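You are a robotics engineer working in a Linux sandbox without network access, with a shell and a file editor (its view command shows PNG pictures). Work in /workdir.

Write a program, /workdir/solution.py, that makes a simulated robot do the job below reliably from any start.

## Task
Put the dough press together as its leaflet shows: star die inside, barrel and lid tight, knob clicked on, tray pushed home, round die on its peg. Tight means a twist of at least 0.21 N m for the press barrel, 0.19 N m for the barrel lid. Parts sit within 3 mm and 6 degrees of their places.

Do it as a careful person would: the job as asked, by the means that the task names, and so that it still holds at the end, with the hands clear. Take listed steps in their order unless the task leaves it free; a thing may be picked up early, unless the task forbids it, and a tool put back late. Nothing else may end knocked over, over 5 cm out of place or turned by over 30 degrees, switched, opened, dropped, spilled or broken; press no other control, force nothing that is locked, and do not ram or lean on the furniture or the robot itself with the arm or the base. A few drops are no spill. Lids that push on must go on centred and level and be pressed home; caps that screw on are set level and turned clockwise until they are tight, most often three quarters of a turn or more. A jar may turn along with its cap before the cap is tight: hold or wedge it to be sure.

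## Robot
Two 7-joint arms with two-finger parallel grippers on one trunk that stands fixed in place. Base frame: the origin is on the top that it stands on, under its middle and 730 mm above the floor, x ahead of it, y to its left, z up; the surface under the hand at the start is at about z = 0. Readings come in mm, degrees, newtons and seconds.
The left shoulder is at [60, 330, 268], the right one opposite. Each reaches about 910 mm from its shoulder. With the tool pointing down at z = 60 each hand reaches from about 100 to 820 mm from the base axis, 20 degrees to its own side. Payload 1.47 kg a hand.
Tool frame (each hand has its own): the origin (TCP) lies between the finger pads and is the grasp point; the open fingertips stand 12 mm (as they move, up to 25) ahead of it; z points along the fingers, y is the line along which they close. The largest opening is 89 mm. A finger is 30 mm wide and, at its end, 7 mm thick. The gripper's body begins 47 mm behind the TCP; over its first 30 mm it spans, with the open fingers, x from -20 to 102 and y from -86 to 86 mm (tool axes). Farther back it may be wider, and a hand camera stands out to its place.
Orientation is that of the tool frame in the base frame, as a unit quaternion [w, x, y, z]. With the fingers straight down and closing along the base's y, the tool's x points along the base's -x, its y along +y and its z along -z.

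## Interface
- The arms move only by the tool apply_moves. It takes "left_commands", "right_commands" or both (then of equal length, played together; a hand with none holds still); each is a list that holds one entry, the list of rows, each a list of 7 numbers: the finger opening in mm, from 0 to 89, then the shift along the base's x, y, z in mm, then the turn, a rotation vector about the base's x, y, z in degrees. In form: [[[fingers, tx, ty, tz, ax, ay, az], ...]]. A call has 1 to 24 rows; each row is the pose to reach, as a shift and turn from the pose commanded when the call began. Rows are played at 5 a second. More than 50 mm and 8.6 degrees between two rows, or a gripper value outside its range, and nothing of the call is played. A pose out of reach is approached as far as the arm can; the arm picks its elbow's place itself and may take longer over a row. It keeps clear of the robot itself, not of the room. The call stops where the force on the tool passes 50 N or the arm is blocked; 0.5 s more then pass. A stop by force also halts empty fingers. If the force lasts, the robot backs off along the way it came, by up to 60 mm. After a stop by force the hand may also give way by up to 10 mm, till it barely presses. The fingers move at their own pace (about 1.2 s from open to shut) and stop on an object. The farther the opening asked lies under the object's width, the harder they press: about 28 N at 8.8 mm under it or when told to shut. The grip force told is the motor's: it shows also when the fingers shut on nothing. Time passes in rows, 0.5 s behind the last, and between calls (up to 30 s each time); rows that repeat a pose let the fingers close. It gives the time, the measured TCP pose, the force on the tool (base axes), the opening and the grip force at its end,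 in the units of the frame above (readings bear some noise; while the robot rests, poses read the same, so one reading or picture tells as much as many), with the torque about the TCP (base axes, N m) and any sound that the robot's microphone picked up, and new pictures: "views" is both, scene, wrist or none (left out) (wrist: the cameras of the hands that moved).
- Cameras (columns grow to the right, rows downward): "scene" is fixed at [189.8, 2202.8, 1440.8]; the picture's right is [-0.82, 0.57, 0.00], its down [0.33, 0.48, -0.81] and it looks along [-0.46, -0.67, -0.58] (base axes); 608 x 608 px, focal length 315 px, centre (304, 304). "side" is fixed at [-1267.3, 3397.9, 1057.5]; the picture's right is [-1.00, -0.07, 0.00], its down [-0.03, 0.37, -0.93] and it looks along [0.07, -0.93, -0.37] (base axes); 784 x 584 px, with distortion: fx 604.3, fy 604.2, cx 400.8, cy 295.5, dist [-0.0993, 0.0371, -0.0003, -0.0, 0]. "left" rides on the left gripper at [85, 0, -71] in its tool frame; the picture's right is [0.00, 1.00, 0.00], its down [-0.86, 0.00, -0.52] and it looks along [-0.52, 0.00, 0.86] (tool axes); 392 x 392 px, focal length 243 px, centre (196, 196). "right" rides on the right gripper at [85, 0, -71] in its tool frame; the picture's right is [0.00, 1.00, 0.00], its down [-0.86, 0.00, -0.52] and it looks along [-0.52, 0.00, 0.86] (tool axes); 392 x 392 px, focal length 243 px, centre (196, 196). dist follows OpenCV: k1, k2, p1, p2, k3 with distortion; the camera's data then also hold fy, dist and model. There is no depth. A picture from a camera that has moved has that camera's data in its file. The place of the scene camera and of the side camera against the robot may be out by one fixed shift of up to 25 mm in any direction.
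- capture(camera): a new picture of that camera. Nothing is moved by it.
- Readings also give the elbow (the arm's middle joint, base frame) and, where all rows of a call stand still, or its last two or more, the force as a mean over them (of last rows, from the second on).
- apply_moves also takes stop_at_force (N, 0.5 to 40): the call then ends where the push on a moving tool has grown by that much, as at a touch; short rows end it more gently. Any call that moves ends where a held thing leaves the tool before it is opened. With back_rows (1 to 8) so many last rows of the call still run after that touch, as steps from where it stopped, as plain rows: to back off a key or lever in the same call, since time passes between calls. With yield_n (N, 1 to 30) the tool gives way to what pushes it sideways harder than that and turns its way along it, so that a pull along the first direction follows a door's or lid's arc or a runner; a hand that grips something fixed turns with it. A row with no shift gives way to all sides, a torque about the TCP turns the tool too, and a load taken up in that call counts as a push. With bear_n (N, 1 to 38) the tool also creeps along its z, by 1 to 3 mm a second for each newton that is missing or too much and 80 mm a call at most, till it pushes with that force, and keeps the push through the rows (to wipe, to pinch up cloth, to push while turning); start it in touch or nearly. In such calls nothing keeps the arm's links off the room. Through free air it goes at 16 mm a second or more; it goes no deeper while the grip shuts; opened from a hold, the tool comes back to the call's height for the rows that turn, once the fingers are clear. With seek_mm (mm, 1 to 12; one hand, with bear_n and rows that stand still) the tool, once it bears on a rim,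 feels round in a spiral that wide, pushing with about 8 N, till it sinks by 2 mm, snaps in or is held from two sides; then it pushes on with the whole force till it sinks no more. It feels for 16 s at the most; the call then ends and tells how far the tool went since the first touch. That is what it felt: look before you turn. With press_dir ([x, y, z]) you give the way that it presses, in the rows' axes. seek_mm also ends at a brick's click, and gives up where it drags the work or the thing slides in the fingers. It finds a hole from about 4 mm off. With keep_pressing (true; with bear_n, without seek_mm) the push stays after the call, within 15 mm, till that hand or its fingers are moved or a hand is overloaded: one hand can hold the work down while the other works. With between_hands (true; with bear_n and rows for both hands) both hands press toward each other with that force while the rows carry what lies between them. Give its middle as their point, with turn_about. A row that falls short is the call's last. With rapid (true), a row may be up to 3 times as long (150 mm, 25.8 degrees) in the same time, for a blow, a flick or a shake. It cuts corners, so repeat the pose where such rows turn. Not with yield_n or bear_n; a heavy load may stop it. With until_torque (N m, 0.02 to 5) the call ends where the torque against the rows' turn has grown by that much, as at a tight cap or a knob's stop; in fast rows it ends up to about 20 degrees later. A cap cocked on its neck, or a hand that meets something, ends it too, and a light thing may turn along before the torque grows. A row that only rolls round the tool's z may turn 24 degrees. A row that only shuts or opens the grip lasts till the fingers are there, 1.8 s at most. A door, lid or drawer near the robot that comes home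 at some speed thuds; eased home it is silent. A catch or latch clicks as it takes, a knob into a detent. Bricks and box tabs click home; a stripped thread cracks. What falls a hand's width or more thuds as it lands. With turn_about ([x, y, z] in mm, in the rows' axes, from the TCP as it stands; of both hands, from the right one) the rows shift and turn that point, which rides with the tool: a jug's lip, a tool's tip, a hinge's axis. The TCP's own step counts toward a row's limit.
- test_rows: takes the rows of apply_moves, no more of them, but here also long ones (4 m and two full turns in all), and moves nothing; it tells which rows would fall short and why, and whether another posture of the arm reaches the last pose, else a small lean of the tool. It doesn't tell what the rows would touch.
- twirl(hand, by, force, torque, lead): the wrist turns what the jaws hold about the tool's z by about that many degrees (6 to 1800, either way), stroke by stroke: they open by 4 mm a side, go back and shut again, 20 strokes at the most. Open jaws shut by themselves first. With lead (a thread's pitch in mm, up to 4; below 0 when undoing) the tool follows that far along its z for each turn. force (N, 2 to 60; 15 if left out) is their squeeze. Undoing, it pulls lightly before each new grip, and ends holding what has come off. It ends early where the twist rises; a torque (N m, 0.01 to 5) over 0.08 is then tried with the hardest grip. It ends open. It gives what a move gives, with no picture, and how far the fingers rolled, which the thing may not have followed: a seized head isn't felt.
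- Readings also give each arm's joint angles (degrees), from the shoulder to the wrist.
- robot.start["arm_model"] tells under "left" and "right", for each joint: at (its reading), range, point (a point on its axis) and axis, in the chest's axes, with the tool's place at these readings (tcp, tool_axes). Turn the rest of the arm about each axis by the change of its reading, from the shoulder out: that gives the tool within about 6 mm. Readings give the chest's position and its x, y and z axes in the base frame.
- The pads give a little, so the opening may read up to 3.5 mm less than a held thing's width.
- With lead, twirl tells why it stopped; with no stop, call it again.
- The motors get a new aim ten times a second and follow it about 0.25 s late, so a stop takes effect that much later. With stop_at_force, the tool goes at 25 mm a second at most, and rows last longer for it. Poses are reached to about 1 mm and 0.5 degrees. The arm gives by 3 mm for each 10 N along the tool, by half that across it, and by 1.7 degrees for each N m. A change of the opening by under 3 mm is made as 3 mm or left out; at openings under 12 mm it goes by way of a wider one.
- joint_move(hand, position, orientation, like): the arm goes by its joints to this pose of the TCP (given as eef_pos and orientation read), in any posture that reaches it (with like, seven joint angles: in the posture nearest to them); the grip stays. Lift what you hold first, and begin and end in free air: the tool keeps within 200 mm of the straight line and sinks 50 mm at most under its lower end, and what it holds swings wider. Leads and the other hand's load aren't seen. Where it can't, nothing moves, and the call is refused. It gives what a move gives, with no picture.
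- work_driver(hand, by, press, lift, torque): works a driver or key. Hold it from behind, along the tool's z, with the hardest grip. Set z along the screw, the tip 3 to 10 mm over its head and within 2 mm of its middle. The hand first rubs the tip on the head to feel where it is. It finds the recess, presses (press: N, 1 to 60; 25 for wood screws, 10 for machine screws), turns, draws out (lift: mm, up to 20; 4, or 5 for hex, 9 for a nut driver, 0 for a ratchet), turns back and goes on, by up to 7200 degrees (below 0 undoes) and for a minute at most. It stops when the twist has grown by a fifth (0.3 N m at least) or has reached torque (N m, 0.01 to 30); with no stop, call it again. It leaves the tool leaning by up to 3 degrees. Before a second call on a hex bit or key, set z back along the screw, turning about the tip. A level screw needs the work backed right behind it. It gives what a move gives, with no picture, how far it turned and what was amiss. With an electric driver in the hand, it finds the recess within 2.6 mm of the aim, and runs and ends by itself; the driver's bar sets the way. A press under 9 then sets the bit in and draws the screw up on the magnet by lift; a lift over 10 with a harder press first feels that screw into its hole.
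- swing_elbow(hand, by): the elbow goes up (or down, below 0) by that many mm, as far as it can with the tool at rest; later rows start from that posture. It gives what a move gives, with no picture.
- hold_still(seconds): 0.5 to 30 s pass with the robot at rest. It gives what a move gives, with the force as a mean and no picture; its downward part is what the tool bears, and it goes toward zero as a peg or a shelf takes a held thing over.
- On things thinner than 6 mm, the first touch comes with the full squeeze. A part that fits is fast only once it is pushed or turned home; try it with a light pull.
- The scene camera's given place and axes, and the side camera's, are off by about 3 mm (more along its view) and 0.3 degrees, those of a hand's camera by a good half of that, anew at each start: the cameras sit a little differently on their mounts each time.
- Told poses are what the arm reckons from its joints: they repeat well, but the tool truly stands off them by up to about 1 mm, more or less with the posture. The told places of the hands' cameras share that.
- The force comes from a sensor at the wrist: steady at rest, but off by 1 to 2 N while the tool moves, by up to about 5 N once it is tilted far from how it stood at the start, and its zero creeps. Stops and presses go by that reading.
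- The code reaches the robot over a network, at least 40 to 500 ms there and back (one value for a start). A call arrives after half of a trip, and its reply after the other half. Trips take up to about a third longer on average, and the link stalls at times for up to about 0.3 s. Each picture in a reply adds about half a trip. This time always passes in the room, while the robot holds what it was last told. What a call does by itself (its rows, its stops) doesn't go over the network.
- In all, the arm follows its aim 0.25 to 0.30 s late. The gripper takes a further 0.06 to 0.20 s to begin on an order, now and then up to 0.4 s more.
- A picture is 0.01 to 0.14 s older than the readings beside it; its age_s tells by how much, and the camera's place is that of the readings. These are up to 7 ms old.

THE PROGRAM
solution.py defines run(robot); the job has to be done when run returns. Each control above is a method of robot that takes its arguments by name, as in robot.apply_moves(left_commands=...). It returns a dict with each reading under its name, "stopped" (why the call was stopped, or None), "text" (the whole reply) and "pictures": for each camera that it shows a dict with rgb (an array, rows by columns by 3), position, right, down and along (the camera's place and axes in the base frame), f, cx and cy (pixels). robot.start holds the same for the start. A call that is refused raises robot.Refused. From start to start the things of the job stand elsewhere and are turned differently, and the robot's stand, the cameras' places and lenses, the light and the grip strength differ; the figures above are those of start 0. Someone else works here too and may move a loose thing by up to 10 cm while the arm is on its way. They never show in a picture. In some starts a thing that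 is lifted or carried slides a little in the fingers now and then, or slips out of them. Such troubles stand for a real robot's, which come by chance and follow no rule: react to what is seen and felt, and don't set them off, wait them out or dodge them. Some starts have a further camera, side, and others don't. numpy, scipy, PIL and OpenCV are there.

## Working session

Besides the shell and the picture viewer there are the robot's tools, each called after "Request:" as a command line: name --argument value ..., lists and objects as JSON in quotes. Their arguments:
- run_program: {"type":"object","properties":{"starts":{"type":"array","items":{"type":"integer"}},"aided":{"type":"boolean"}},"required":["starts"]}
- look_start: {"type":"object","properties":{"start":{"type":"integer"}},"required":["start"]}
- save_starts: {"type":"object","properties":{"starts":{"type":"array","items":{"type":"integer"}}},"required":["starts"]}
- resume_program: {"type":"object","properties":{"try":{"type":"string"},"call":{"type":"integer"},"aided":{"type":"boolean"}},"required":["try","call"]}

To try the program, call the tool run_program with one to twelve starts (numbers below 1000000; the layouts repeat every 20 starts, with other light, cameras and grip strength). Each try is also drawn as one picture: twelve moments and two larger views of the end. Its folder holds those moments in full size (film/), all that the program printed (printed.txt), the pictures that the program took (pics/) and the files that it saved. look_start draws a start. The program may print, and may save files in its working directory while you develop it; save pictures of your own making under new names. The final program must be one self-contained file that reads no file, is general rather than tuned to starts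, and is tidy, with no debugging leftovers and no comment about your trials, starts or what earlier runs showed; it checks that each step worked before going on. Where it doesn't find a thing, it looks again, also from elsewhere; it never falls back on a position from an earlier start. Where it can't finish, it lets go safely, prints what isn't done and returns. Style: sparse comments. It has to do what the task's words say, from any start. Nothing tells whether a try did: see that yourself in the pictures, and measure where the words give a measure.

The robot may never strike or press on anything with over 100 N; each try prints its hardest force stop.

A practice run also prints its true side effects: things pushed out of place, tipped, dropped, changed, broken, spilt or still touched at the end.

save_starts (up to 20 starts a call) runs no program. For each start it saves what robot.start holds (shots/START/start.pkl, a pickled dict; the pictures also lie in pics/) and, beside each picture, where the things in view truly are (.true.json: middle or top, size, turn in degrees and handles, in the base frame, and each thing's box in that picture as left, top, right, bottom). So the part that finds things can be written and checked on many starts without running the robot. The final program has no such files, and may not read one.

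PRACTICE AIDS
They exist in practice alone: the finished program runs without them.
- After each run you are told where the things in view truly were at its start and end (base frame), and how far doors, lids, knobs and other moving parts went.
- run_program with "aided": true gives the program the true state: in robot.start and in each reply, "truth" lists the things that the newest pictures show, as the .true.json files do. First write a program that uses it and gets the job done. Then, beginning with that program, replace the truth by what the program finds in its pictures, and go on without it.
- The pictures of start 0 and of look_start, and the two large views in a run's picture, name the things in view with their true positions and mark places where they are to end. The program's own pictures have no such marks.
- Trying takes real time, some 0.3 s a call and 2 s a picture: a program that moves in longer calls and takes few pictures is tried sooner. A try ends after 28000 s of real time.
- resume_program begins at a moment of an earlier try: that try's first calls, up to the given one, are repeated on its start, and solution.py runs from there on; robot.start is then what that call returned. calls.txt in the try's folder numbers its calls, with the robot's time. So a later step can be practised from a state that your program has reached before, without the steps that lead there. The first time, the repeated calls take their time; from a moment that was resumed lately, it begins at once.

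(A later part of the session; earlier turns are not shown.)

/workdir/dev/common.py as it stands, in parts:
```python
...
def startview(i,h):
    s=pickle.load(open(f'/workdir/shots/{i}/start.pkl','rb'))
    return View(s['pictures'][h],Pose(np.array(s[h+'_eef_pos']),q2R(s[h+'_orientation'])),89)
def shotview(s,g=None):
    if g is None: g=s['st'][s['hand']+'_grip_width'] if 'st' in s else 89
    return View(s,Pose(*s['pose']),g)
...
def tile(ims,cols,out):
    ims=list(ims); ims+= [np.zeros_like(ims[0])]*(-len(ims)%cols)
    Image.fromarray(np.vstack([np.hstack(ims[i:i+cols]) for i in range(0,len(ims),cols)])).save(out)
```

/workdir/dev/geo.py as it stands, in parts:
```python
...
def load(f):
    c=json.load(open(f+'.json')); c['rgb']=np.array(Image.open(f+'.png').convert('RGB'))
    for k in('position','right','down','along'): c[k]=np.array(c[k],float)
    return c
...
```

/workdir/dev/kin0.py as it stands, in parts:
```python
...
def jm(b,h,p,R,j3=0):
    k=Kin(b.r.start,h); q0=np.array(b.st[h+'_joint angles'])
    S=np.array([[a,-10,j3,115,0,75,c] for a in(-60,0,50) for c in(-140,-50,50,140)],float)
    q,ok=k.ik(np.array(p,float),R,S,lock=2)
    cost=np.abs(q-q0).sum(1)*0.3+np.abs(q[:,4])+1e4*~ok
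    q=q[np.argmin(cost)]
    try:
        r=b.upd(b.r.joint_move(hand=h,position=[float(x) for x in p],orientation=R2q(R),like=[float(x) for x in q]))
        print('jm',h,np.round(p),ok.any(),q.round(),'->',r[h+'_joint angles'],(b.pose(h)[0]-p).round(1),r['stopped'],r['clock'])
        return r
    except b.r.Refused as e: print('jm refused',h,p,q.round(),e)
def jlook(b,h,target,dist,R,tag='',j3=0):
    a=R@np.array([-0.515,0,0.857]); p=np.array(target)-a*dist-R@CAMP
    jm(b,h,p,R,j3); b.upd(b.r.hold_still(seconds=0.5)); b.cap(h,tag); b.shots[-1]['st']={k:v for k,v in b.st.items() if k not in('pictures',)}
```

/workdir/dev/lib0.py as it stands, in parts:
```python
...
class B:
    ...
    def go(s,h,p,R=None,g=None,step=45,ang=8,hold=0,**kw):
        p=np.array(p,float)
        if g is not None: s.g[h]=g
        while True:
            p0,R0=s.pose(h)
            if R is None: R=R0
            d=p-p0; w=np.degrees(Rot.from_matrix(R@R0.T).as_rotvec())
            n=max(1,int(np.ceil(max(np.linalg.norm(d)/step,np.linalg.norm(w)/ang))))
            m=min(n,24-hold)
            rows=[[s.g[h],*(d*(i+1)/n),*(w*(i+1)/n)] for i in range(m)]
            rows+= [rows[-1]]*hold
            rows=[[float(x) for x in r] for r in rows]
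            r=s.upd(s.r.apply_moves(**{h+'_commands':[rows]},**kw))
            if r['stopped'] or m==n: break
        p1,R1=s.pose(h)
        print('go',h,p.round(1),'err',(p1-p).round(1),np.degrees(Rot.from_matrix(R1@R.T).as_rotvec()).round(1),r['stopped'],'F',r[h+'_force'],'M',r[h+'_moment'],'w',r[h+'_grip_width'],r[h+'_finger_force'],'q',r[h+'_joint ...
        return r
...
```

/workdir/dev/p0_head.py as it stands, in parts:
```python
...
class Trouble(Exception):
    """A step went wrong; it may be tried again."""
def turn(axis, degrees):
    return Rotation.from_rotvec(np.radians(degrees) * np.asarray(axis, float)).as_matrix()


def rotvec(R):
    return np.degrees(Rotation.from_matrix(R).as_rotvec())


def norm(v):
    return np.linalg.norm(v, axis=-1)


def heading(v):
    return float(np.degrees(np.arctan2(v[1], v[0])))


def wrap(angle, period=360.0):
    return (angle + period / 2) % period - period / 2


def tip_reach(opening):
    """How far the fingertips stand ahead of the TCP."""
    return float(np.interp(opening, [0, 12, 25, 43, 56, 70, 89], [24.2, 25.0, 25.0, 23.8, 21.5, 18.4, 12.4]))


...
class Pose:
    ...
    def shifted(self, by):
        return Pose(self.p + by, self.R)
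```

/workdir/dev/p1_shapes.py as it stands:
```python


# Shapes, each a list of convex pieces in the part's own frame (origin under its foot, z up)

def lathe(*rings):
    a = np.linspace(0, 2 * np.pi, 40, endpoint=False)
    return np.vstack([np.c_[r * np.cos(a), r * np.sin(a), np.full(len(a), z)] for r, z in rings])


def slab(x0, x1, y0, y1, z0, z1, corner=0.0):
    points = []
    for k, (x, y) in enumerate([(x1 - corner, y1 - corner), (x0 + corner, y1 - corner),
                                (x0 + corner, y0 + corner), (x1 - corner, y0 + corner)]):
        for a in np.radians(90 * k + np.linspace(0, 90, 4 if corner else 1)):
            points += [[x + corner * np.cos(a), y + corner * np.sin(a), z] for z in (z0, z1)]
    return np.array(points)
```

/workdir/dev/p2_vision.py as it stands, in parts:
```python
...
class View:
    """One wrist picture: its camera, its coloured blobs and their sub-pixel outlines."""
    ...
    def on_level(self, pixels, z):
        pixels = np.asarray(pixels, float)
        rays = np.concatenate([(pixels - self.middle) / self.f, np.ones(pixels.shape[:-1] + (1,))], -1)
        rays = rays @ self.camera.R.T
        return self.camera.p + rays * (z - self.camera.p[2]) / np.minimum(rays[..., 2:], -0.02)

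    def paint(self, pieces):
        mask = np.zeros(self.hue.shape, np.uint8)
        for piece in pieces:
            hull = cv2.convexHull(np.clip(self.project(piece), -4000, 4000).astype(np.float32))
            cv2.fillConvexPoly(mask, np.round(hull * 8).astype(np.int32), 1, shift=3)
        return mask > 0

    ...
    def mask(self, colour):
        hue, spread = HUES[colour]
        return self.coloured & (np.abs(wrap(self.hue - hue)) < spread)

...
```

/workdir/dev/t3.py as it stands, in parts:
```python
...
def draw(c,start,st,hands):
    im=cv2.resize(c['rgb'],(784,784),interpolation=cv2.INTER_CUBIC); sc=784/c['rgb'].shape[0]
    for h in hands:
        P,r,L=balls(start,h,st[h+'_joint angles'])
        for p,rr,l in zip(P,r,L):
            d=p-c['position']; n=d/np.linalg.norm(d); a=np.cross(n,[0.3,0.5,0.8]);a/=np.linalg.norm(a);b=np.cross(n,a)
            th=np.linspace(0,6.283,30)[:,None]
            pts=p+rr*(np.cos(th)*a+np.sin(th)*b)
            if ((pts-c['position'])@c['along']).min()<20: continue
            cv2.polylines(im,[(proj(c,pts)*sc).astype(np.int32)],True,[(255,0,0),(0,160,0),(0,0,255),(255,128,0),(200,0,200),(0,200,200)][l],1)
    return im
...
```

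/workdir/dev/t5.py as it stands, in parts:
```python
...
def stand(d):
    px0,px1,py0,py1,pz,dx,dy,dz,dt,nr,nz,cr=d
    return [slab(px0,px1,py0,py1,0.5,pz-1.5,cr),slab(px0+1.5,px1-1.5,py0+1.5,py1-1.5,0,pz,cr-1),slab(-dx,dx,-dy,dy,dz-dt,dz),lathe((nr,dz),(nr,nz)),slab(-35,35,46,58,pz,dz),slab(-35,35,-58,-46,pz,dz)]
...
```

View /workdir/v/a.png

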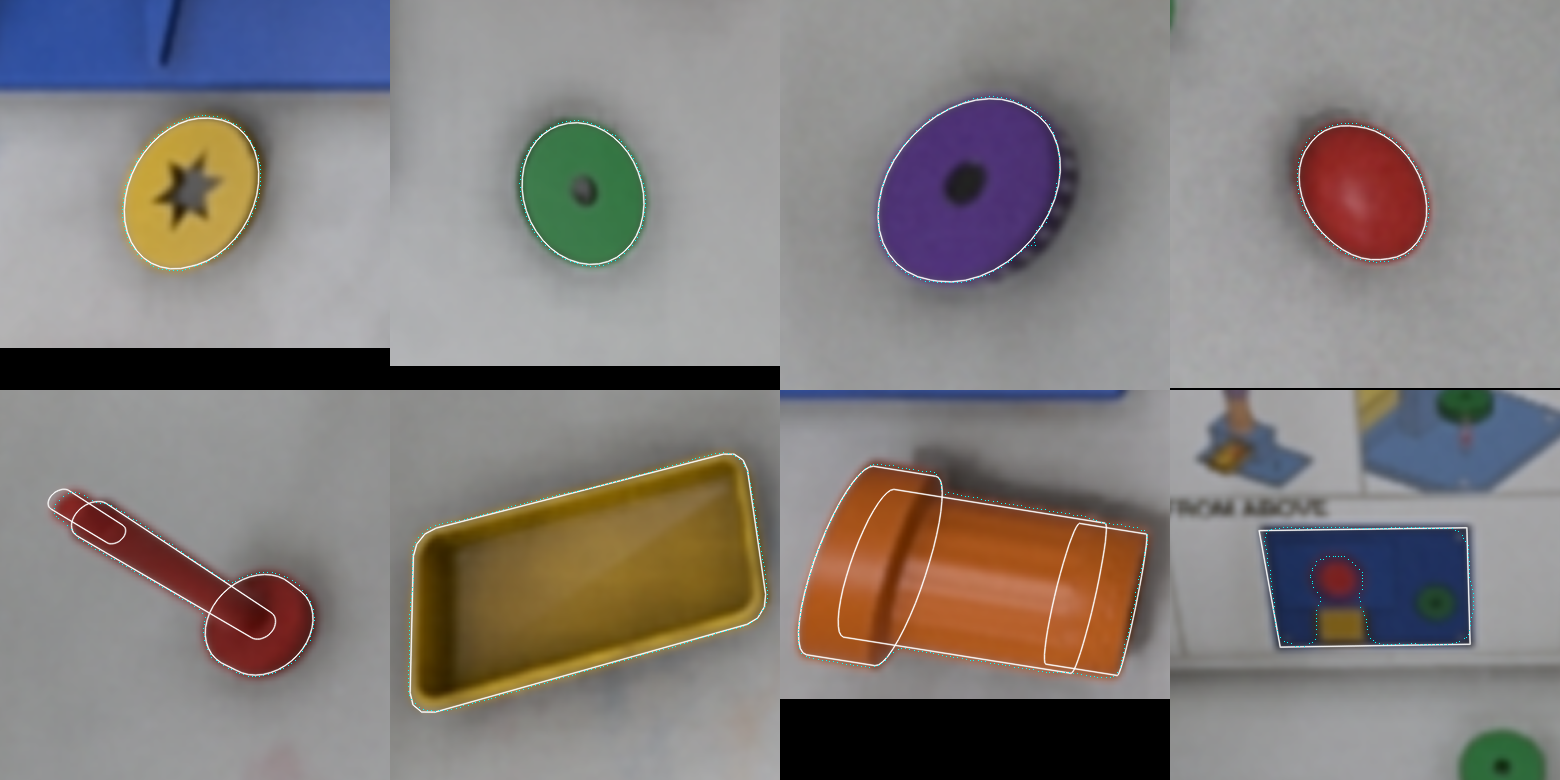

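```bash
cd /workdir; cat >> dev/p1_shapes.py <<'EOF'


@dataclass
class Part:
    colour: str
    pieces: list
    width: float
    height: float
    face: np.ndarray = None


PARTS = {
    "star die": Part("yellow", [lathe((21.5, 0), (21.5, 12))], 43, 12, lathe((21.5, 12))),
    "press barrel": Part("orange", [lathe((29.5, 0), (29.5, 24)), lathe((23.5, 10), (23.5, 90)),
                                    lathe((22, 80), (22, 105))], 47, 105),
    "plunger": Part("red", [lathe((17, 0), (17, 12)), lathe((5.5, 5), (5.5, 111)), lathe((3.5, 100), (3.5, 125))],
                    11, 125),
    "barrel lid": Part("purple", [lathe((28, 0), (28, 18.5), (26.8, 20))], 56, 20, lathe((27, 20))),
    "palm knob": Part("red", [lathe((14, 0), (17, 4), (19.7, 10), (20.6, 15), (19.7, 21), (16.3, 26), (10, 29), (3, 30))],
                      41, 30),
    "catch tray": Part("yellow", [np.vstack([slab(-57.5, 57.5, -28, 28, 25, 26, 7), slab(-55, 55, -25.5, 25.5, 0, 1, 6)])],
                       56, 26, slab(-57.5, 57.5, -28, 28, 26, 26, 7)),
    "round die": Part("green", [lathe((21.5, 0), (21.5, 12))], 43, 12, lathe((21.5, 12))),
}

# The stand's frame: origin on the table under the neck, x toward the leaflet
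PLATE_TOP, NECK_TOP = 12.0, 86.0
PEG = np.array([-33.0, -103.0, 40.0])
STAND = [slab(-86.8, 55.4, -143.3, 73.4, 0.5, 10.2, 4.5), slab(-85.3, 53.9, -141.8, 71.9, 0, 11.7, 3.5),
         slab(-38, 38, -62.7, 62.7, 64.5, 72.1), lathe((25, 72), (25, NECK_TOP)),
         slab(-35, 35, 46, 58, 12, 72), slab(-35, 35, -58, -46, 12, 72)]

# The leaflet's frame: origin under the middle of its foot; it leans back by 30 degrees
LEAN = np.tan(np.radians(30))
LEAFLET_PLAN = np.array([[LEAN * z, y, z] for y in (-152, -48) for z in (14, 75)])
EOF
cat > dev/p3_arm.py <<'EOF'


# Kinematics and clearance

# Balls that cover the right arm at its zero readings, from its foot: link, x, y, z, radius
ARM_BALLS = np.array([
    (0, 0, 0, 200, 52), (0, 0, 15, 267, 62), (1, 0, 85, 267, 55), (1, 0, 85, 330, 52), (1, 0, 60, 385, 52),
    (1, 0, 10, 420, 55), (2, 0, 0, 470, 50), (2, 25, 5, 520, 52), (2, 52, 15, 560, 56), (3, 52, -75, 560, 48),
    (3, 25, -85, 610, 38), (3, 0, -70, 650, 38), (3, -25, 0, 640, 46), (3, -25, 0, 680, 47), (3, -25, 0, 725, 46),
    (4, -25, 0, 775, 44), (4, -25, -35, 815, 40), (4, -25, -70, 855, 36), (4, -25, -70, 904, 40),
    (5, -25, 0, 904, 42), (5, -65, 0, 905, 48), (5, -101, 0, 895, 44), (5, -101, 0, 945, 42),
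    (5, -101, 0, 985, 40)], float)
LINK = ARM_BALLS[:, 0].astype(int)


def hand_balls(opening):
    """Balls that cover the gripper and its camera in the tool frame: x, y, z, radius."""
    tip, g = tip_reach(opening), opening / 2
    side = [(x, g + 3.5, tip - z, 3.8) for x in (-12, -4, 4, 12) for z in (4, 11)]
    side += [(x, g + 7.5, tip - z, 8) for x in (-8, 8) for z in (21, 33, 45)]
    side += [(0, g + 16, tip - 50, 11), (0, g + 27, tip - 64, 11), (0, g + 38, tip - 80, 11), (0, g + 24, -80, 12),
             (3, 27, -75, 27), (0, 15, -102, 37), (0, 8, -135, 41), (0, 48, -168, 13)]
    side += [(x, y, -58, 12) for x in (-10, 17) for y in (13, 39)]
    middle = [(0, 0, -166, 42), (-46, 0, -98, 26), (90, 0, -84, 25), (58, 0, -110, 14)]
    return np.array(side + [(x, -y, z, r) for x, y, z, r in side] + middle, float)


class Arm:
    def __init__(self, start, hand):
        model = start["arm_model"][hand]
        chest = Pose(np.array(start["chest position"], float), np.array(start["chest axes"], float).T)
        self.low, self.high = np.array(model["range"], float).T
        self.set_axes(chest.at(model["point"]), np.array(model["axis"], float) @ chest.R.T)
        tool_axes = Rotation.from_matrix(chest.R @ np.array(model["tool_axes"], float).T).as_matrix()
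        R, t = (a[0] for a in self.frames(-np.array(model["at"], float)))
        self.set_axes(np.einsum("jab,jb->ja", R, self.point) + t, np.einsum("jab,jb->ja", R, self.axis))
        self.tcp = Pose(t[6], R[6]) * Pose(chest.at(model["tcp"]), tool_axes)
        self.foot = self.point[0] * [1, 1, 0]
        self.inward = -np.sign(self.foot[1])
        self.centres = ARM_BALLS[:, 1:4] * [1, self.inward, 1] + self.foot

    def set_axes(self, point, axis):
        self.point, self.axis = point, axis / norm(axis)[:, None]
        self.skew = np.array([np.cross(np.eye(3), a) for a in self.axis])

    def frames(self, q):
        q = np.radians(np.atleast_2d(q))[..., None, None]
        steps = np.eye(3) + np.sin(q) * self.skew + (1 - np.cos(q)) * (self.skew @ self.skew)
        moves = self.point - np.einsum("njab,jb->nja", steps, self.point)
        R, t = [steps[:, 0]], [moves[:, 0]]
        for j in range(1, 7):
            t.append(t[-1] + np.einsum("nab,nb->na", R[-1], moves[:, j]))
            R.append(R[-1] @ steps[:, j])
        return np.stack(R, 1), np.stack(t, 1)

    def tool(self, q):
        R, t = self.frames(q)
        return R[:, 6] @ self.tcp.p + t[:, 6], R[:, 6] @ self.tcp.R

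    def balls(self, q):
        R, t = self.frames(q)
        return np.einsum("nmab,mb->nma", R[:, LINK], self.centres) + t[:, LINK]

    def seed(self, p, swivel):
        q = np.tile([0.0, -5, 0, 125, 0, 60, 0], (len(p), 1))
        q[:, 0] = self.inward * np.degrees(np.arctan2(*(p - self.foot)[:, 1::-1].T)) - swivel
        q[:, 2] = swivel
        return q

    def solve(self, p, axes, q, rounds=25):
        """Joint angles for many poses at once, the third joint kept as in q; and which were reached."""
        q, free = np.array(q, float), [0, 1, 3, 4, 5]
        for _ in range(rounds):
            R, t = self.frames(q)
            at, z = R[:, 6] @ self.tcp.p + t[:, 6], R[:, 6] @ self.tcp.R[:, 2]
            error = np.concatenate([(p - at) / 300, axes[:, :, 2] - z], 1)
            if np.abs(error).max() < 3e-4:
                break
            spin = np.einsum("njab,jb->nja", R[:, free], self.axis[free])
            pivot = np.einsum("njab,jb->nja", R[:, free], self.point[free]) + t[:, free]
            J = np.concatenate([np.cross(spin, at[:, None] - pivot) / 300, np.cross(spin, z[:, None])], 2)
            step = np.linalg.solve(J @ J.transpose(0, 2, 1) + 5e-4 * np.eye(5), J @ error[..., None])[..., 0]
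            q[:, free] += np.degrees(step / np.maximum(1, np.abs(step).max(1, keepdims=True) / 0.5))
            q[:, :6] = np.clip(q[:, :6], self.low[:6], self.high[:6])
        now = self.tool(q)[1]
        roll = np.degrees(np.arctan2((axes[:, :, 0] * now[:, :, 1]).sum(1), (axes[:, :, 0] * now[:, :, 0]).sum(1)))
        q[:, 6] = wrap(q[:, 6] + roll * np.sign(self.axis[6] @ self.tcp.R[:, 2]))
        return q, norm(error) < 3e-3

    def strain(self, q):
        """How awkward a posture is."""
        room = np.minimum(q - self.low, self.high - q)
        return (np.maximum(0, 35 - room) ** 2).sum(1) / 150 + 100 * (room.min(1) < 8) \
            + np.abs(q[:, 2]) / 60 + np.maximum(0, 25 - np.abs(q[:, 5])) / 5 + (np.abs(q[:, 4]) / 90) ** 2 \
            + np.maximum(0, -q[:, 1] - 45) / 10 + np.maximum(0, 45 - q[:, 3]) / 10


def solid_distance(points, pose, pieces):
    """Distance to convex pieces, each taken as its bounding box cut by its bounding cylinder."""
    local = (points - pose.p) @ pose.R
    radial = norm(local[..., :2])
    best = np.inf
    for piece in pieces:
        low, high = piece.min(0), piece.max(0)
        d = np.maximum(low - local, local - high)
        box = norm(np.maximum(d, 0)) + np.minimum(d.max(-1), 0)
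        r = radial - norm(piece[:, :2]).max()
        tube = np.hypot(np.maximum(r, 0), np.maximum(d[..., 2], 0)) + np.minimum(np.maximum(r, d[..., 2]), 0)
        best = np.minimum(best, np.maximum(box, tube))
    return best


def rod_distance(points, a, b, radius):
    a, b = np.asarray(a, float), np.asarray(b, float)
    share = np.clip((points - a) @ (b - a) / ((b - a) @ (b - a)), 0, 1)
    return norm(points - a - share[..., None] * (b - a)) - radius


class Bench:
    """What is known of the table: the stand, the leaflet and where each part is."""

    def __init__(self):
        self.stand = None
        self.leaflet = None
        self.parts = {}

    def leaflet_distance(self, points):
        if self.leaflet is not None:
            (x, y, z), half = np.moveaxis(points - self.leaflet.p, -1, 0), 220
        else:
            foot = 420 if self.stand is None else self.stand.p[0] + 90
            (x, y, z), half = np.moveaxis(points - foot * X, -1, 0), 2000
        d = np.stack([(LEAN * z - x) / np.hypot(1, LEAN) - 8, np.abs(y) - half, z - 268], -1)
        return norm(np.maximum(d, 0)) + np.minimum(d.max(-1), 0)

    def room_distance(self, points):
        """Distance to the walls, the leaflet and the camera post."""
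        front, right = (630, -490) if self.stand is None else self.stand.p[:2] + [368, -578]
        walls = np.minimum(front - points[..., 0], points[..., 1] - right)
        post = np.minimum(rod_distance(points, [0, 0, 0], [0, 0, 90], 55),
                          rod_distance(points, [-30, 0, 100], [-110, 0, 800], 50))
        return np.minimum(np.minimum(walls, post), self.leaflet_distance(points))

    def clutter_distance(self, points, skip=()):
        """Distance to the stand, the parts and the kit next door."""
        if self.stand is None:
            return points[..., 2] - 150
        best = solid_distance(points, self.stand, STAND + [lathe((4, 0), (4, PEG[2])) + PEG * [1, 1, 0]])
        for name, pose in self.parts.items():
            if name not in skip:
                best = np.minimum(best, solid_distance(points, pose, PARTS[name].pieces))
        next_kit = [slab(-230, 140, 455, 1200, 0, 64), slab(55, 140, 470, 1200, 0, 138), slab(140, 400, 480, 1200, 0, 280)]
        return np.minimum(best, solid_distance(points, self.stand, next_kit))
EOF
cat > dev/p4_motion.py <<'EOF'


# Motion

CRUISE = 150.0
SWIVELS = (0.0, 25.0, -25.0, 55.0, -55.0)


class Mover:
    """Both arms: readings, clearance-checked joint moves and straight moves."""

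    def __init__(self, robot, bench):
        self.robot, self.bench = robot, bench
        self.state = dict(robot.start)
        self.arms = {h: Arm(robot.start, h) for h in HANDS}
        self.opening = {h: min(89.0, self.width(h)) for h in HANDS}
        self.load = {h: None for h in HANDS}
        self.fix = {h: None for h in HANDS}
        self.random = np.random.default_rng(0)

    def call(self, control, **arguments):
        try:
            reply = getattr(self.robot, control)(**arguments)
        except self.robot.Refused as refusal:
            raise Trouble(f"{control} was refused: {refusal}") from None
        self.state.update(reply)
        return reply

    def pose(self, hand):
        w, x, y, z = self.state[hand + "_orientation"]
        return Pose(np.array(self.state[hand + "_eef_pos"], float), Rotation.from_quat([x, y, z, w]).as_matrix())

    def joints(self, hand):
        return np.array(self.state[hand + "_joint angles"], float)

    def width(self, hand):
        return float(self.state[hand + "_grip_width"])

    def force(self, hand):
        return np.array(self.state[hand + "_force"], float)

    def play(self, hand, rows, **options):
        rows = [[float(v) for v in (self.opening[hand], *row)] for row in rows]
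        return self.call("apply_moves", **{hand + "_commands": [rows]}, **options)

    def grip(self, hand, opening):
        self.opening[hand] = opening
        return self.play(hand, [np.zeros(6)] * 2)

    def line(self, hand, goal, step=25.0, rest=1, **options):
        """Straight move; returns why it stopped early, or None."""
        for _ in range(12):
            now = self.pose(hand)
            way = np.r_[goal.p - now.p, rotvec(goal.R @ now.R.T)]
            count = int(np.ceil(max(norm(way[:3]) / step, norm(way[3:]) / 6, 1)))
            played = min(count, 24 - rest)
            rows = [way * (k + 1) / count for k in range(played)]
            stopped = self.play(hand, rows + rows[-1:] * rest, **options)["stopped"]
            if stopped or played == count:
                return stopped
        return "the goal was not reached"

    def go(self, hand, goal, step=25.0):
        stopped = self.line(hand, goal, step)
        if stopped or norm(self.pose(hand).p - goal.p) > 6:
            raise Trouble(f"the {hand} hand did not get there: {stopped or 'out of reach'}")

    def trim(self, hand, goal):
        for _ in range(3):
            now = self.pose(hand)
            if norm(now.p - goal.p) < 0.35 and norm(rotvec(goal.R @ now.R.T)) < 0.3:
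                break
            self.line(hand, goal, rest=2)

    def look(self, hand):
        self.call("hold_still", seconds=0.5)
        picture = self.call("capture", camera=hand)["pictures"][hand]
        return View(picture, self.pose(hand), self.width(hand), self.fix[hand])

    def tool_balls(self, hand, opening=None):
        balls = hand_balls(self.width(hand) if opening is None else opening)
        if self.load[hand] is None:
            return balls
        name, grasp = self.load[hand]
        points = grasp.at(np.vstack(PARTS[name].pieces)[::3])
        return np.vstack([balls, np.c_[points, np.full(len(points), 3.0)]])

    def tool_gap(self, p, R, balls, skip=()):
        """Room round the gripper at many poses: toward things, and toward the table."""
        centres = balls[:, :3] @ R.transpose(0, 2, 1) + p[:, None]
        gap = np.minimum(self.bench.room_distance(centres), self.bench.clutter_distance(centres, skip))
        for arm in self.arms.values():
            gap = np.minimum(gap, rod_distance(centres, arm.foot, arm.foot + 260 * Z, 58))
        return (gap - balls[:, 3]).min(1), (centres[..., 2] - balls[:, 3]).min(1)

    def arm_gap(self, hand, q):
        """Room between the arm and the room, itself and the other arm, at many postures."""
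        arm, other = self.arms[hand], HANDS[hand == "left"]
        centres, radii = arm.balls(q), ARM_BALLS[:, 4]
        gap = (self.bench.room_distance(centres) - radii)[:, LINK > 0].min(1)
        low = centres[:, LINK > 3]
        gap = np.minimum(gap, (np.minimum(self.bench.clutter_distance(low), low[..., 2]) - radii[LINK > 3]).min(1))
        coarse = np.array([(0, 0, -5, 42), (0, 50, -55, 40), (0, -50, -55, 40), (0, 0, -90, 55), (0, 0, -150, 48),
                           (90, 0, -84, 28), (-46, 0, -98, 27)], float)
        p, R = arm.tool(q)
        centres = np.concatenate([centres, coarse[:, :3] @ R.transpose(0, 2, 1) + p[:, None]], 1)
        radii, link = np.r_[radii, coarse[:, 3]], np.r_[LINK, np.full(len(coarse), 7)]
        a, b = np.nonzero((link[:, None] - link >= 3) & (link[:, None] >= 5) & ~((link[:, None] == 7) & (link == 4)))
        gap = np.minimum(gap, (norm(centres[:, a] - centres[:, b]) - radii[a] - radii[b]).min(1) + 10)
        gap = np.minimum(gap, (rod_distance(centres, arm.foot, arm.foot + 200 * Z, 52) - radii)[:, link > 3].min(1))
        theirs = np.vstack([self.arms[other].balls(self.joints(other))[0], self.pose(other).at(coarse[:, :3])])
        return np.minimum(gap, (norm(centres[:, :, None] - theirs) - radii[:, None] - radii).min((1, 2)) - 15)

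    def postures(self, hand, tracks):
        """For tracks of equally many poses: the best first posture of each, and the cost of following it."""
        arm, count = self.arms[hand], len(tracks)
        p = np.tile([[pose.p for pose in track] for track in tracks], (len(SWIVELS), 1, 1))
        R = np.tile([[pose.R for pose in track] for track in tracks], (len(SWIVELS), 1, 1, 1))
        q, cost, first = arm.seed(p[:, 0], np.repeat(SWIVELS, count)), np.zeros(len(p)), None
        for k in range(p.shape[1]):
            last = q
            q, reached = arm.solve(p[:, k], R[:, k], q, 10 if k else 25)
            gap = self.arm_gap(hand, q)
            cost = np.maximum(cost, arm.strain(q) + np.maximum(0, 70 - gap) ** 2 / 600 + 100 * (~reached | (gap < 8)))
            if k:
                cost += 100 * (np.abs(q - last).max(1) > 70)
            else:
                first = q
        best = cost.reshape(-1, count).argmin(0) * count + np.arange(count)
        return first[best], cost[best]

    def path_gap(self, hand, q):
        p, R = self.arms[hand].tool(q)
        balls = self.tool_balls(hand)
        things, table = self.tool_gap(p, R, balls)
        return np.minimum(np.minimum(things, self.arm_gap(hand, q)), table - CRUISE + 25)

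    def route(self, hand, goal):
        start = self.joints(hand)
        ends = self.path_gap(hand, np.array([start, goal]))

        def clear(corners):
            q = np.vstack([np.linspace(a, b, int(np.abs(a - b).max() / 4) + 2) for a, b in zip(corners, corners[1:])])
            needed = np.minimum(ends[0] - 3 + np.abs(q - start).max(1) / 3, ends[1] - 3 + np.abs(q - goal).max(1) / 3)
            return (self.path_gap(hand, q) >= np.minimum(22, needed)).all()

        if clear([start, goal]):
            return [goal]
        arm = self.arms[hand]
        for spread in np.repeat([12, 25, 40], 60):
            shares = np.sort(self.random.uniform(0, 1, self.random.integers(1, 3)))[:, None]
            vias = start + shares * (goal - start) + self.random.normal(0, spread, (len(shares), 7))
            vias[:, 3] -= self.random.uniform(0, spread)
            vias = np.clip(vias, arm.low + 10, arm.high - 10)
            if self.path_gap(hand, vias).min() >= 25 and clear([start, *vias, goal]):
                return [*vias, goal]
        raise Trouble(f"no clear way for the {hand} arm")

    def rise(self, hand):
        """Lift straight up till the gripper and its load are at cruising height."""
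        now = self.pose(hand)
        lift = CRUISE - self.tool_gap(now.p[None], now.R[None], self.tool_balls(hand))[1][0]
        if lift > 5:
            self.go(hand, now.shifted(lift * Z))

    def travel(self, hand, goal):
        self.rise(hand)
        arm = self.arms[hand]
        for corner in self.route(hand, goal):
            start = self.joints(hand)
            legs = int(np.ceil((np.abs(corner - start) / [45, 45, 45, 45, 60, 60, 200]).max() + 1e-6))
            for q in np.linspace(start, corner, legs + 1)[1:]:
                p, R = (a[0] for a in arm.tool(q))
                x, y, z, w = Rotation.from_matrix(R).as_quat()
                stopped = self.call("joint_move", hand=hand, position=p.tolist(),
                                    orientation=[float(v) for v in (w, x, y, z)], like=q.tolist())["stopped"]
                if stopped:
                    raise Trouble(f"the {hand} arm was stopped: {stopped}")

    def cheapest(self, hand, tracks, extra=0.0):
        """Index, posture and cost of the track that suits this arm best."""
        q, cost = self.postures(hand, tracks)
        cost = cost + extra + np.abs(q - self.joints(hand)).max(1) / 150
        best = int(np.argmin(cost))
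        return best, q[best], cost[best]

    def park(self, hand):
        """Fold the arm away on its own side."""
        options = np.array([(a, b, 0, d, 0, 180 - d - b - tilt, 0) for a in (10, 0, -15, -35) for b in (-45, -30)
                            for d in (110, 125) for tilt in (0, 20)], float)
        options[:, 6] = np.clip(self.joints(hand)[6], -120, 120)
        p = self.arms[hand].tool(options)[0]
        score = np.minimum(self.path_gap(hand, options), 45) * 10 + np.minimum(np.abs(p[:, 1]), 450) - 0.5 * p[:, 0]
        goal = options[np.argmax(score)]
        if np.abs(goal - self.joints(hand)).max() > 8:
            self.travel(hand, goal)
EOF
cat > dev/p5_find.py <<'EOF'


# Finding things

def upright(x, y, yaw=0.0, z=0.0):
    return Pose(np.array([x, y, z], float), turn(Z, yaw))


def lying(x, y, yaw):
    """The barrel on its side; x and y are of its middle, yaw points from its collar to its top."""
    R = turn(Z, yaw) @ turn(Y, 95)
    return Pose(np.array([x, y, 27.2]) - 52.5 * R[:, 2], R)


def nudge(values):
    return Pose(np.asarray(values[:3], float), Rotation.from_rotvec(np.radians(values[3:6])).as_matrix())


def part_misfit(view, outline, name, pose):
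    """A flat part's side may be too dark to show, so its outline may lie anywhere across that side."""
    part = PARTS[name]
    whole = view.misfit(outline, [pose.at(p) for p in part.pieces])
    if part.face is None:
        return whole
    face = view.misfit(outline, [pose.at(part.face)])
    return np.where(whole > 0, whole, np.where(face < 0, face, 0.1 * whole))


def fit_on_table(view, blob, name):
    """The best resting pose of the named part for this blob, and its misfit in mm."""
    outline = blob.outline[::max(1, len(blob.outline) // 100)]
    guesses = [(upright, view.on_level(blob.centre, h * PARTS[name].height)[:2]) for h in (0.5,)]
    if name in ("catch tray", "press barrel"):
        flat = view.on_level(outline, 26)[:, :2]
        yaw = heading(np.linalg.svd(flat - flat.mean(0), full_matrices=False)[2][0])
        middle = view.on_level(blob.centre, 22)[:2]
        if name == "catch tray":
            guesses = [(upright, [*middle, yaw])]
        else:
            guesses += [(lying, [*middle, yaw + k]) for k in (0, 180)]
    fits = []
    for resting, guess in guesses:
        fit = least_squares(lambda x: part_misfit(view, outline, name, resting(*x)) - 0.2, guess,
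                            loss="soft_l1", f_scale=0.5, max_nfev=25)
        fits.append((np.sqrt(np.minimum(fit.fun ** 2, 36).mean()), resting(*fit.x)))
    error, pose = min(fits, key=lambda f: f[0])
    shown = view.paint([pose.at(p) for p in PARTS[name].pieces]) & ~view.blind
    share = (shown & view.mask(PARTS[name].colour)).sum() / max(shown.sum(), 1)
    scale = norm(pose.p - view.camera.p) / view.f
    return pose, error * scale + 10 * max(0.0, 0.6 - share)


def stand_blob(view):
    blobs = [b for b in view.blobs("blue") if len(b.outline) > 150 and b.area * (view.camera.p[2] / view.f) ** 2 > 14000]
    return max(blobs, key=lambda b: b.area, default=None)


def fit_stand(view, guess=None):
    """The stand's pose as this view shows it, or None."""
    blob = stand_blob(view)
    if blob is None:
        return None
    if guess is None:
        guess = upright(*(view.on_level(blob.centre, 40)[:2] + [10, 30]))
    outline = blob.outline[::2]
    x = np.r_[guess.p[:2], heading(guess.R[:, 0]), 0, 0]
    for loss in ("soft_l1", "cauchy"):
        fit = least_squares(lambda x: np.r_[view.misfit(outline, [upright(*x[:4]).at(p) for p in STAND]) - x[4],
                                            x[3] / 2, x[4]], x, loss=loss, f_scale=0.5, max_nfev=30)
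        x = fit.x
    return upright(*x[:4]) if np.mean(np.abs(fit.fun) < 0.8) > 0.6 else None


def calibrate(views, stand):
    """From several views of the stand: its pose, and how each camera truly sits on its hand."""
    outlines = [stand_blob(view).outline[::3] for _, view in views]

    def misfit(x):
        fixes = dict(zip(HANDS, x[3:17].reshape(2, 7)))
        residuals = [f / [2, 2, 4, 0.2, 0.2, 0.2, 1.0] * 0.3 for f in fixes.values()] + [x[17:] * 0.3 / 0.4]
        for (hand, view), outline, play in zip(views, outlines, x[17:].reshape(-1, 3)):
            pieces = [upright(*x[:3]).at(p) + play for p in STAND]
            residuals.append(0.3 * (view.misfit(outline, pieces, view.told * nudge(fixes[hand])) - fixes[hand][6]))
        return np.concatenate(residuals)

    x = np.r_[stand.p[:2], heading(stand.R[:, 0]), np.zeros(14 + 3 * len(views))]
    x = least_squares(misfit, x, loss="soft_l1", f_scale=0.3, max_nfev=15).x
    return upright(*x[:3]), {hand: nudge(f) for hand, f in zip(HANDS, x[3:17].reshape(2, 7))}, x


def fit_leaflet(view, stand):
    """The leaflet's pose, from the blue plan printed near its foot, and the misfit in mm."""
    best = None, np.inf
    for blob in view.blobs("blue"):
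        spot = view.on_level(blob.centre, 45)
        if blob.hidden > 0.15 or blob.area < 250 or not 100 < spot[0] - stand.p[0] < 300:
            continue
        outline = blob.outline[cv2.convexHull(blob.outline.astype(np.float32), returnPoints=False)[:, 0]]
        fit = least_squares(lambda x: view.misfit(outline, [upright(*x).at(LEAFLET_PLAN)]), spot[:2] + [-26, 100],
                            loss="soft_l1")
        error = np.abs(fit.fun).mean() * norm(spot - view.camera.p) / view.f
        if error < min(best[1], 4):
            best = upright(*fit.x), error
    return best
EOF
cat > dev/t8.py <<'EOF'
exec(open('dev/common.py').read())
import time
SH={0:(0,-100),3:(0,-200),6:(0,50),9:(-50,0),10:(-50,-50),11:(0,-100),12:(-100,0),13:(-50,50),14:(0,-100),15:(-50,50),16:(-50,-50)}
for i in range(20):
    T={o['name']:o for o in json.load(open(f'shots/{i}/pics/000_scene.true.json'))['things']}
    sx,sy=SH.get(i,(0,0)); st=upright(374+sx,30+sy)
    for h in HANDS:
        t0=time.time();v=startview(i,h); s=fit_stand(v); l,e=fit_leaflet(v,st); o=[]
        for n,P in PARTS.items():
            for b in v.blobs(P.colour):
                if len(b.outline)<20: continue
                pose,err=fit_on_table(v,b,n); c=pose.at([0,0,P.height/2])
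                d=norm(c[:2]-T[n]['centre'][:2]) if n in T else 999
                if d<30 or err<2.5: o.append(f"{n.split()[0]}:{err:.1f}/{d:.0f}"+(f"(h{b.hidden:.1f})" if b.hidden>0 else ''))
        print(i,h[0],None if s is None else (s.p-st.p).round(0),None if l is None else ((l.p[:2]+[96.5,0]-T['dough press leaflet']['centre'][:2]).round(),round(e,1)),' '.join(o),'%.1fs'%(time.time()-t0))
EOF
python3 dev/t8.py
```

```text
0 l [-1. -0.  4.] None star:0.3/1 plunger:1.0/6 catch:0.3/0 1.1s
0 r None (array([-1., -1.]), np.float64(1.9)) palm:0.9/1 round:0.8/2 0.9s
1 l [ 2.  2. -3.] (array([0., 3.]), np.float64(2.7)) star:1.2/741 star:0.5/4 barrel:1.0/7 catch:0.5/2 round:0.7/5(h0.4) 0.8s
1 r [0. 1. 0.] (array([0., 1.]), np.float64(1.7)) star:6.3/4(h0.5) barrel:0.7/1 palm:1.1/2 0.9s
2 l [ 1. -0. -0.] (array([ 1., -2.]), np.float64(2.3)) star:1.5/739 plunger:1.1/3 barrel:0.6/3 catch:0.2/41(h0.5) round:0.9/3 1.0s
2 r [-0. -1. -3.] (array([-0., -5.]), np.float64(2.2)) star:0.8/5(h0.2) press:1.4/2 palm:0.9/2 round:1.0/3 1.0s
3 l [ 1.  2. -0.] None plunger:0.7/3 barrel:0.3/1 round:0.1/1(h0.5) 1.1s
3 r None None press:1.0/5 palm:1.3/5 0.3s
4 l [0. 2. 0.] None star:0.5/2 plunger:0.8/3 1.0s
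4 r [1. 3. 0.] (array([-0.,  3.]), np.float64(1.1)) press:1.0/5(h0.2) plunger:0.8/6 palm:2.0/999(h0.5) round:0.6/4 1.5s
5 l [-3.  1.  4.] None star:0.4/3(h0.6) plunger:0.7/3 barrel:0.9/2 catch:0.7/87(h0.6) 0.9s
5 r [-4. -1.  5.] (array([-5., -1.]), np.float64(1.5)) press:1.0/2 0.8s
6 l [-2.  1.  4.] (array([ 1., -5.]), np.float64(2.4)) star:0.5/0 plunger:0.9/3 barrel:0.8/2 catch:0.5/2 1.2s
6 r [-0.  2. -3.] (array([ 3., -2.]), np.float64(1.9)) press:0.9/1 plunger:1.0/3 palm:0.8/0 round:0.7/1 1.2s
7 l [ 0. -3.  0.] None star:0.5/3 plunger:0.6/4 1.0s
7 r [-2. -1. -0.] (array([-5., -2.]), np.float64(1.2)) press:1.2/1 plunger:0.8/0 palm:0.9/2 round:0.7/1 1.4s
8 l [-3. -1. -0.] None star:4.5/3(h0.3) barrel:0.9/5 catch:0.4/3(h0.0) 0.8s
8 r [  6.   3. -24.] (array([-3., -2.]), np.float64(1.2)) press:0.7/2 1.6s
9 l [-0.  2. -0.] (array([-3.,  3.]), np.float64(1.4)) star:0.8/477 star:0.6/1 plunger:1.1/5 catch:0.4/1(h0.4) 1.1s
9 r None None  0.2s
10 l [ 2. -1.  0.] None press:1.8/3 plunger:0.4/3 palm:1.9/796(h0.5) catch:0.4/2 1.0s
10 r [-2. -3.  2.] (array([-3., -3.]), np.float64(0.8)) press:1.3/3 palm:0.5/3 round:0.4/2 1.8s
11 l [ 2. -2. -1.] (array([ 2., -4.]), np.float64(1.3)) star:0.5/2 plunger:0.7/5 barrel:0.5/2 palm:0.6/4(h0.5) catch:0.4/3 round:0.2/2(h0.5) 1.2s
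11 r [ 1. -1.  1.] (array([ 3., -1.]), np.float64(1.1)) press:0.8/7(h0.5) plunger:1.0/5 palm:0.9/2 1.5s
12 l None None plunger:0.4/4 barrel:0.8/3 0.6s
12 r None (array([-3., -0.]), np.float64(1.2)) star:2.3/999 barrel:0.7/1 1.5s
13 l [-0.  2.  3.] (array([-1.,  1.]), np.float64(2.0)) star:0.6/520 star:0.6/1 plunger:1.0/3 palm:1.4/3 round:1.1/1 1.0s
13 r [-7.  4.  0.] (array([-7.,  3.]), np.float64(1.5)) star:1.9/498(h0.3) press:1.1/4 plunger:0.9/6 palm:0.9/5 round:1.0/7 0.9s
14 l [-3. -2.  0.] (array([-3., -3.]), np.float64(2.1)) star:0.5/1(h0.5) plunger:0.9/1 barrel:0.6/4 1.4s
14 r None (array([-3.,  4.]), np.float64(2.1)) star:0.4/6(h0.6) press:1.2/3 plunger:2.3/568(h0.4) palm:0.5/3(h0.4) catch:0.5/472(h0.6) 0.4s
15 l [0. 1. 0.] (array([ 3., -3.]), np.float64(1.4)) star:1.3/535 star:0.5/1 star:1.8/199(h0.5) barrel:0.5/1 catch:0.3/2(h0.5) 1.3s
15 r [-5. -1.  1.] (array([-5., -2.]), np.float64(2.4)) press:1.4/3 barrel:1.0/8 palm:1.3/4 1.0s
16 l [0. 0. 0.] (array([ 2., -2.]), np.float64(1.7)) star:0.9/528 star:0.6/1 barrel:0.6/1 round:0.3/5(h0.6) 1.1s
16 r [-3. -1.  7.] (array([-1.,  1.]), np.float64(1.4)) star:1.2/361(h0.4) press:0.8/1(h0.2) catch:2.2/619(h0.4) round:0.7/1 0.8s
17 l [ 2.  1. -5.] (array([-1.,  2.]), np.float64(2.1)) star:0.8/690 star:0.7/6 plunger:0.9/4 barrel:0.5/2 catch:0.3/3(h0.4) 0.9s
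17 r [-1.  2. -0.] (array([-2.,  2.]), np.float64(1.8)) star:0.5/1 palm:0.9/2 1.0s
18 l [ 1. -0. -0.] (array([-4., -1.]), np.float64(1.4)) star:2.1/999 plunger:1.1/4 catch:0.5/4 round:1.5/999(h0.5) 1.1s
18 r [ 2.  2. -0.] (array([1., 1.]), np.float64(1.3)) press:0.5/2(h0.4) palm:0.8/2 0.7s
19 l [-3.  1.  2.] (array([-2., -1.]), np.float64(1.3)) star:2.4/916 press:1.0/2(h0.3) plunger:0.8/2 barrel:0.9/3 catch:0.5/2(h0.1) 1.2s
19 r [1. 4. 1.] (array([0., 4.]), np.float64(2.0)) star:0.7/4 press:0.9/2 plunger:1.3/9 palm:1.1/2 0.6s
```

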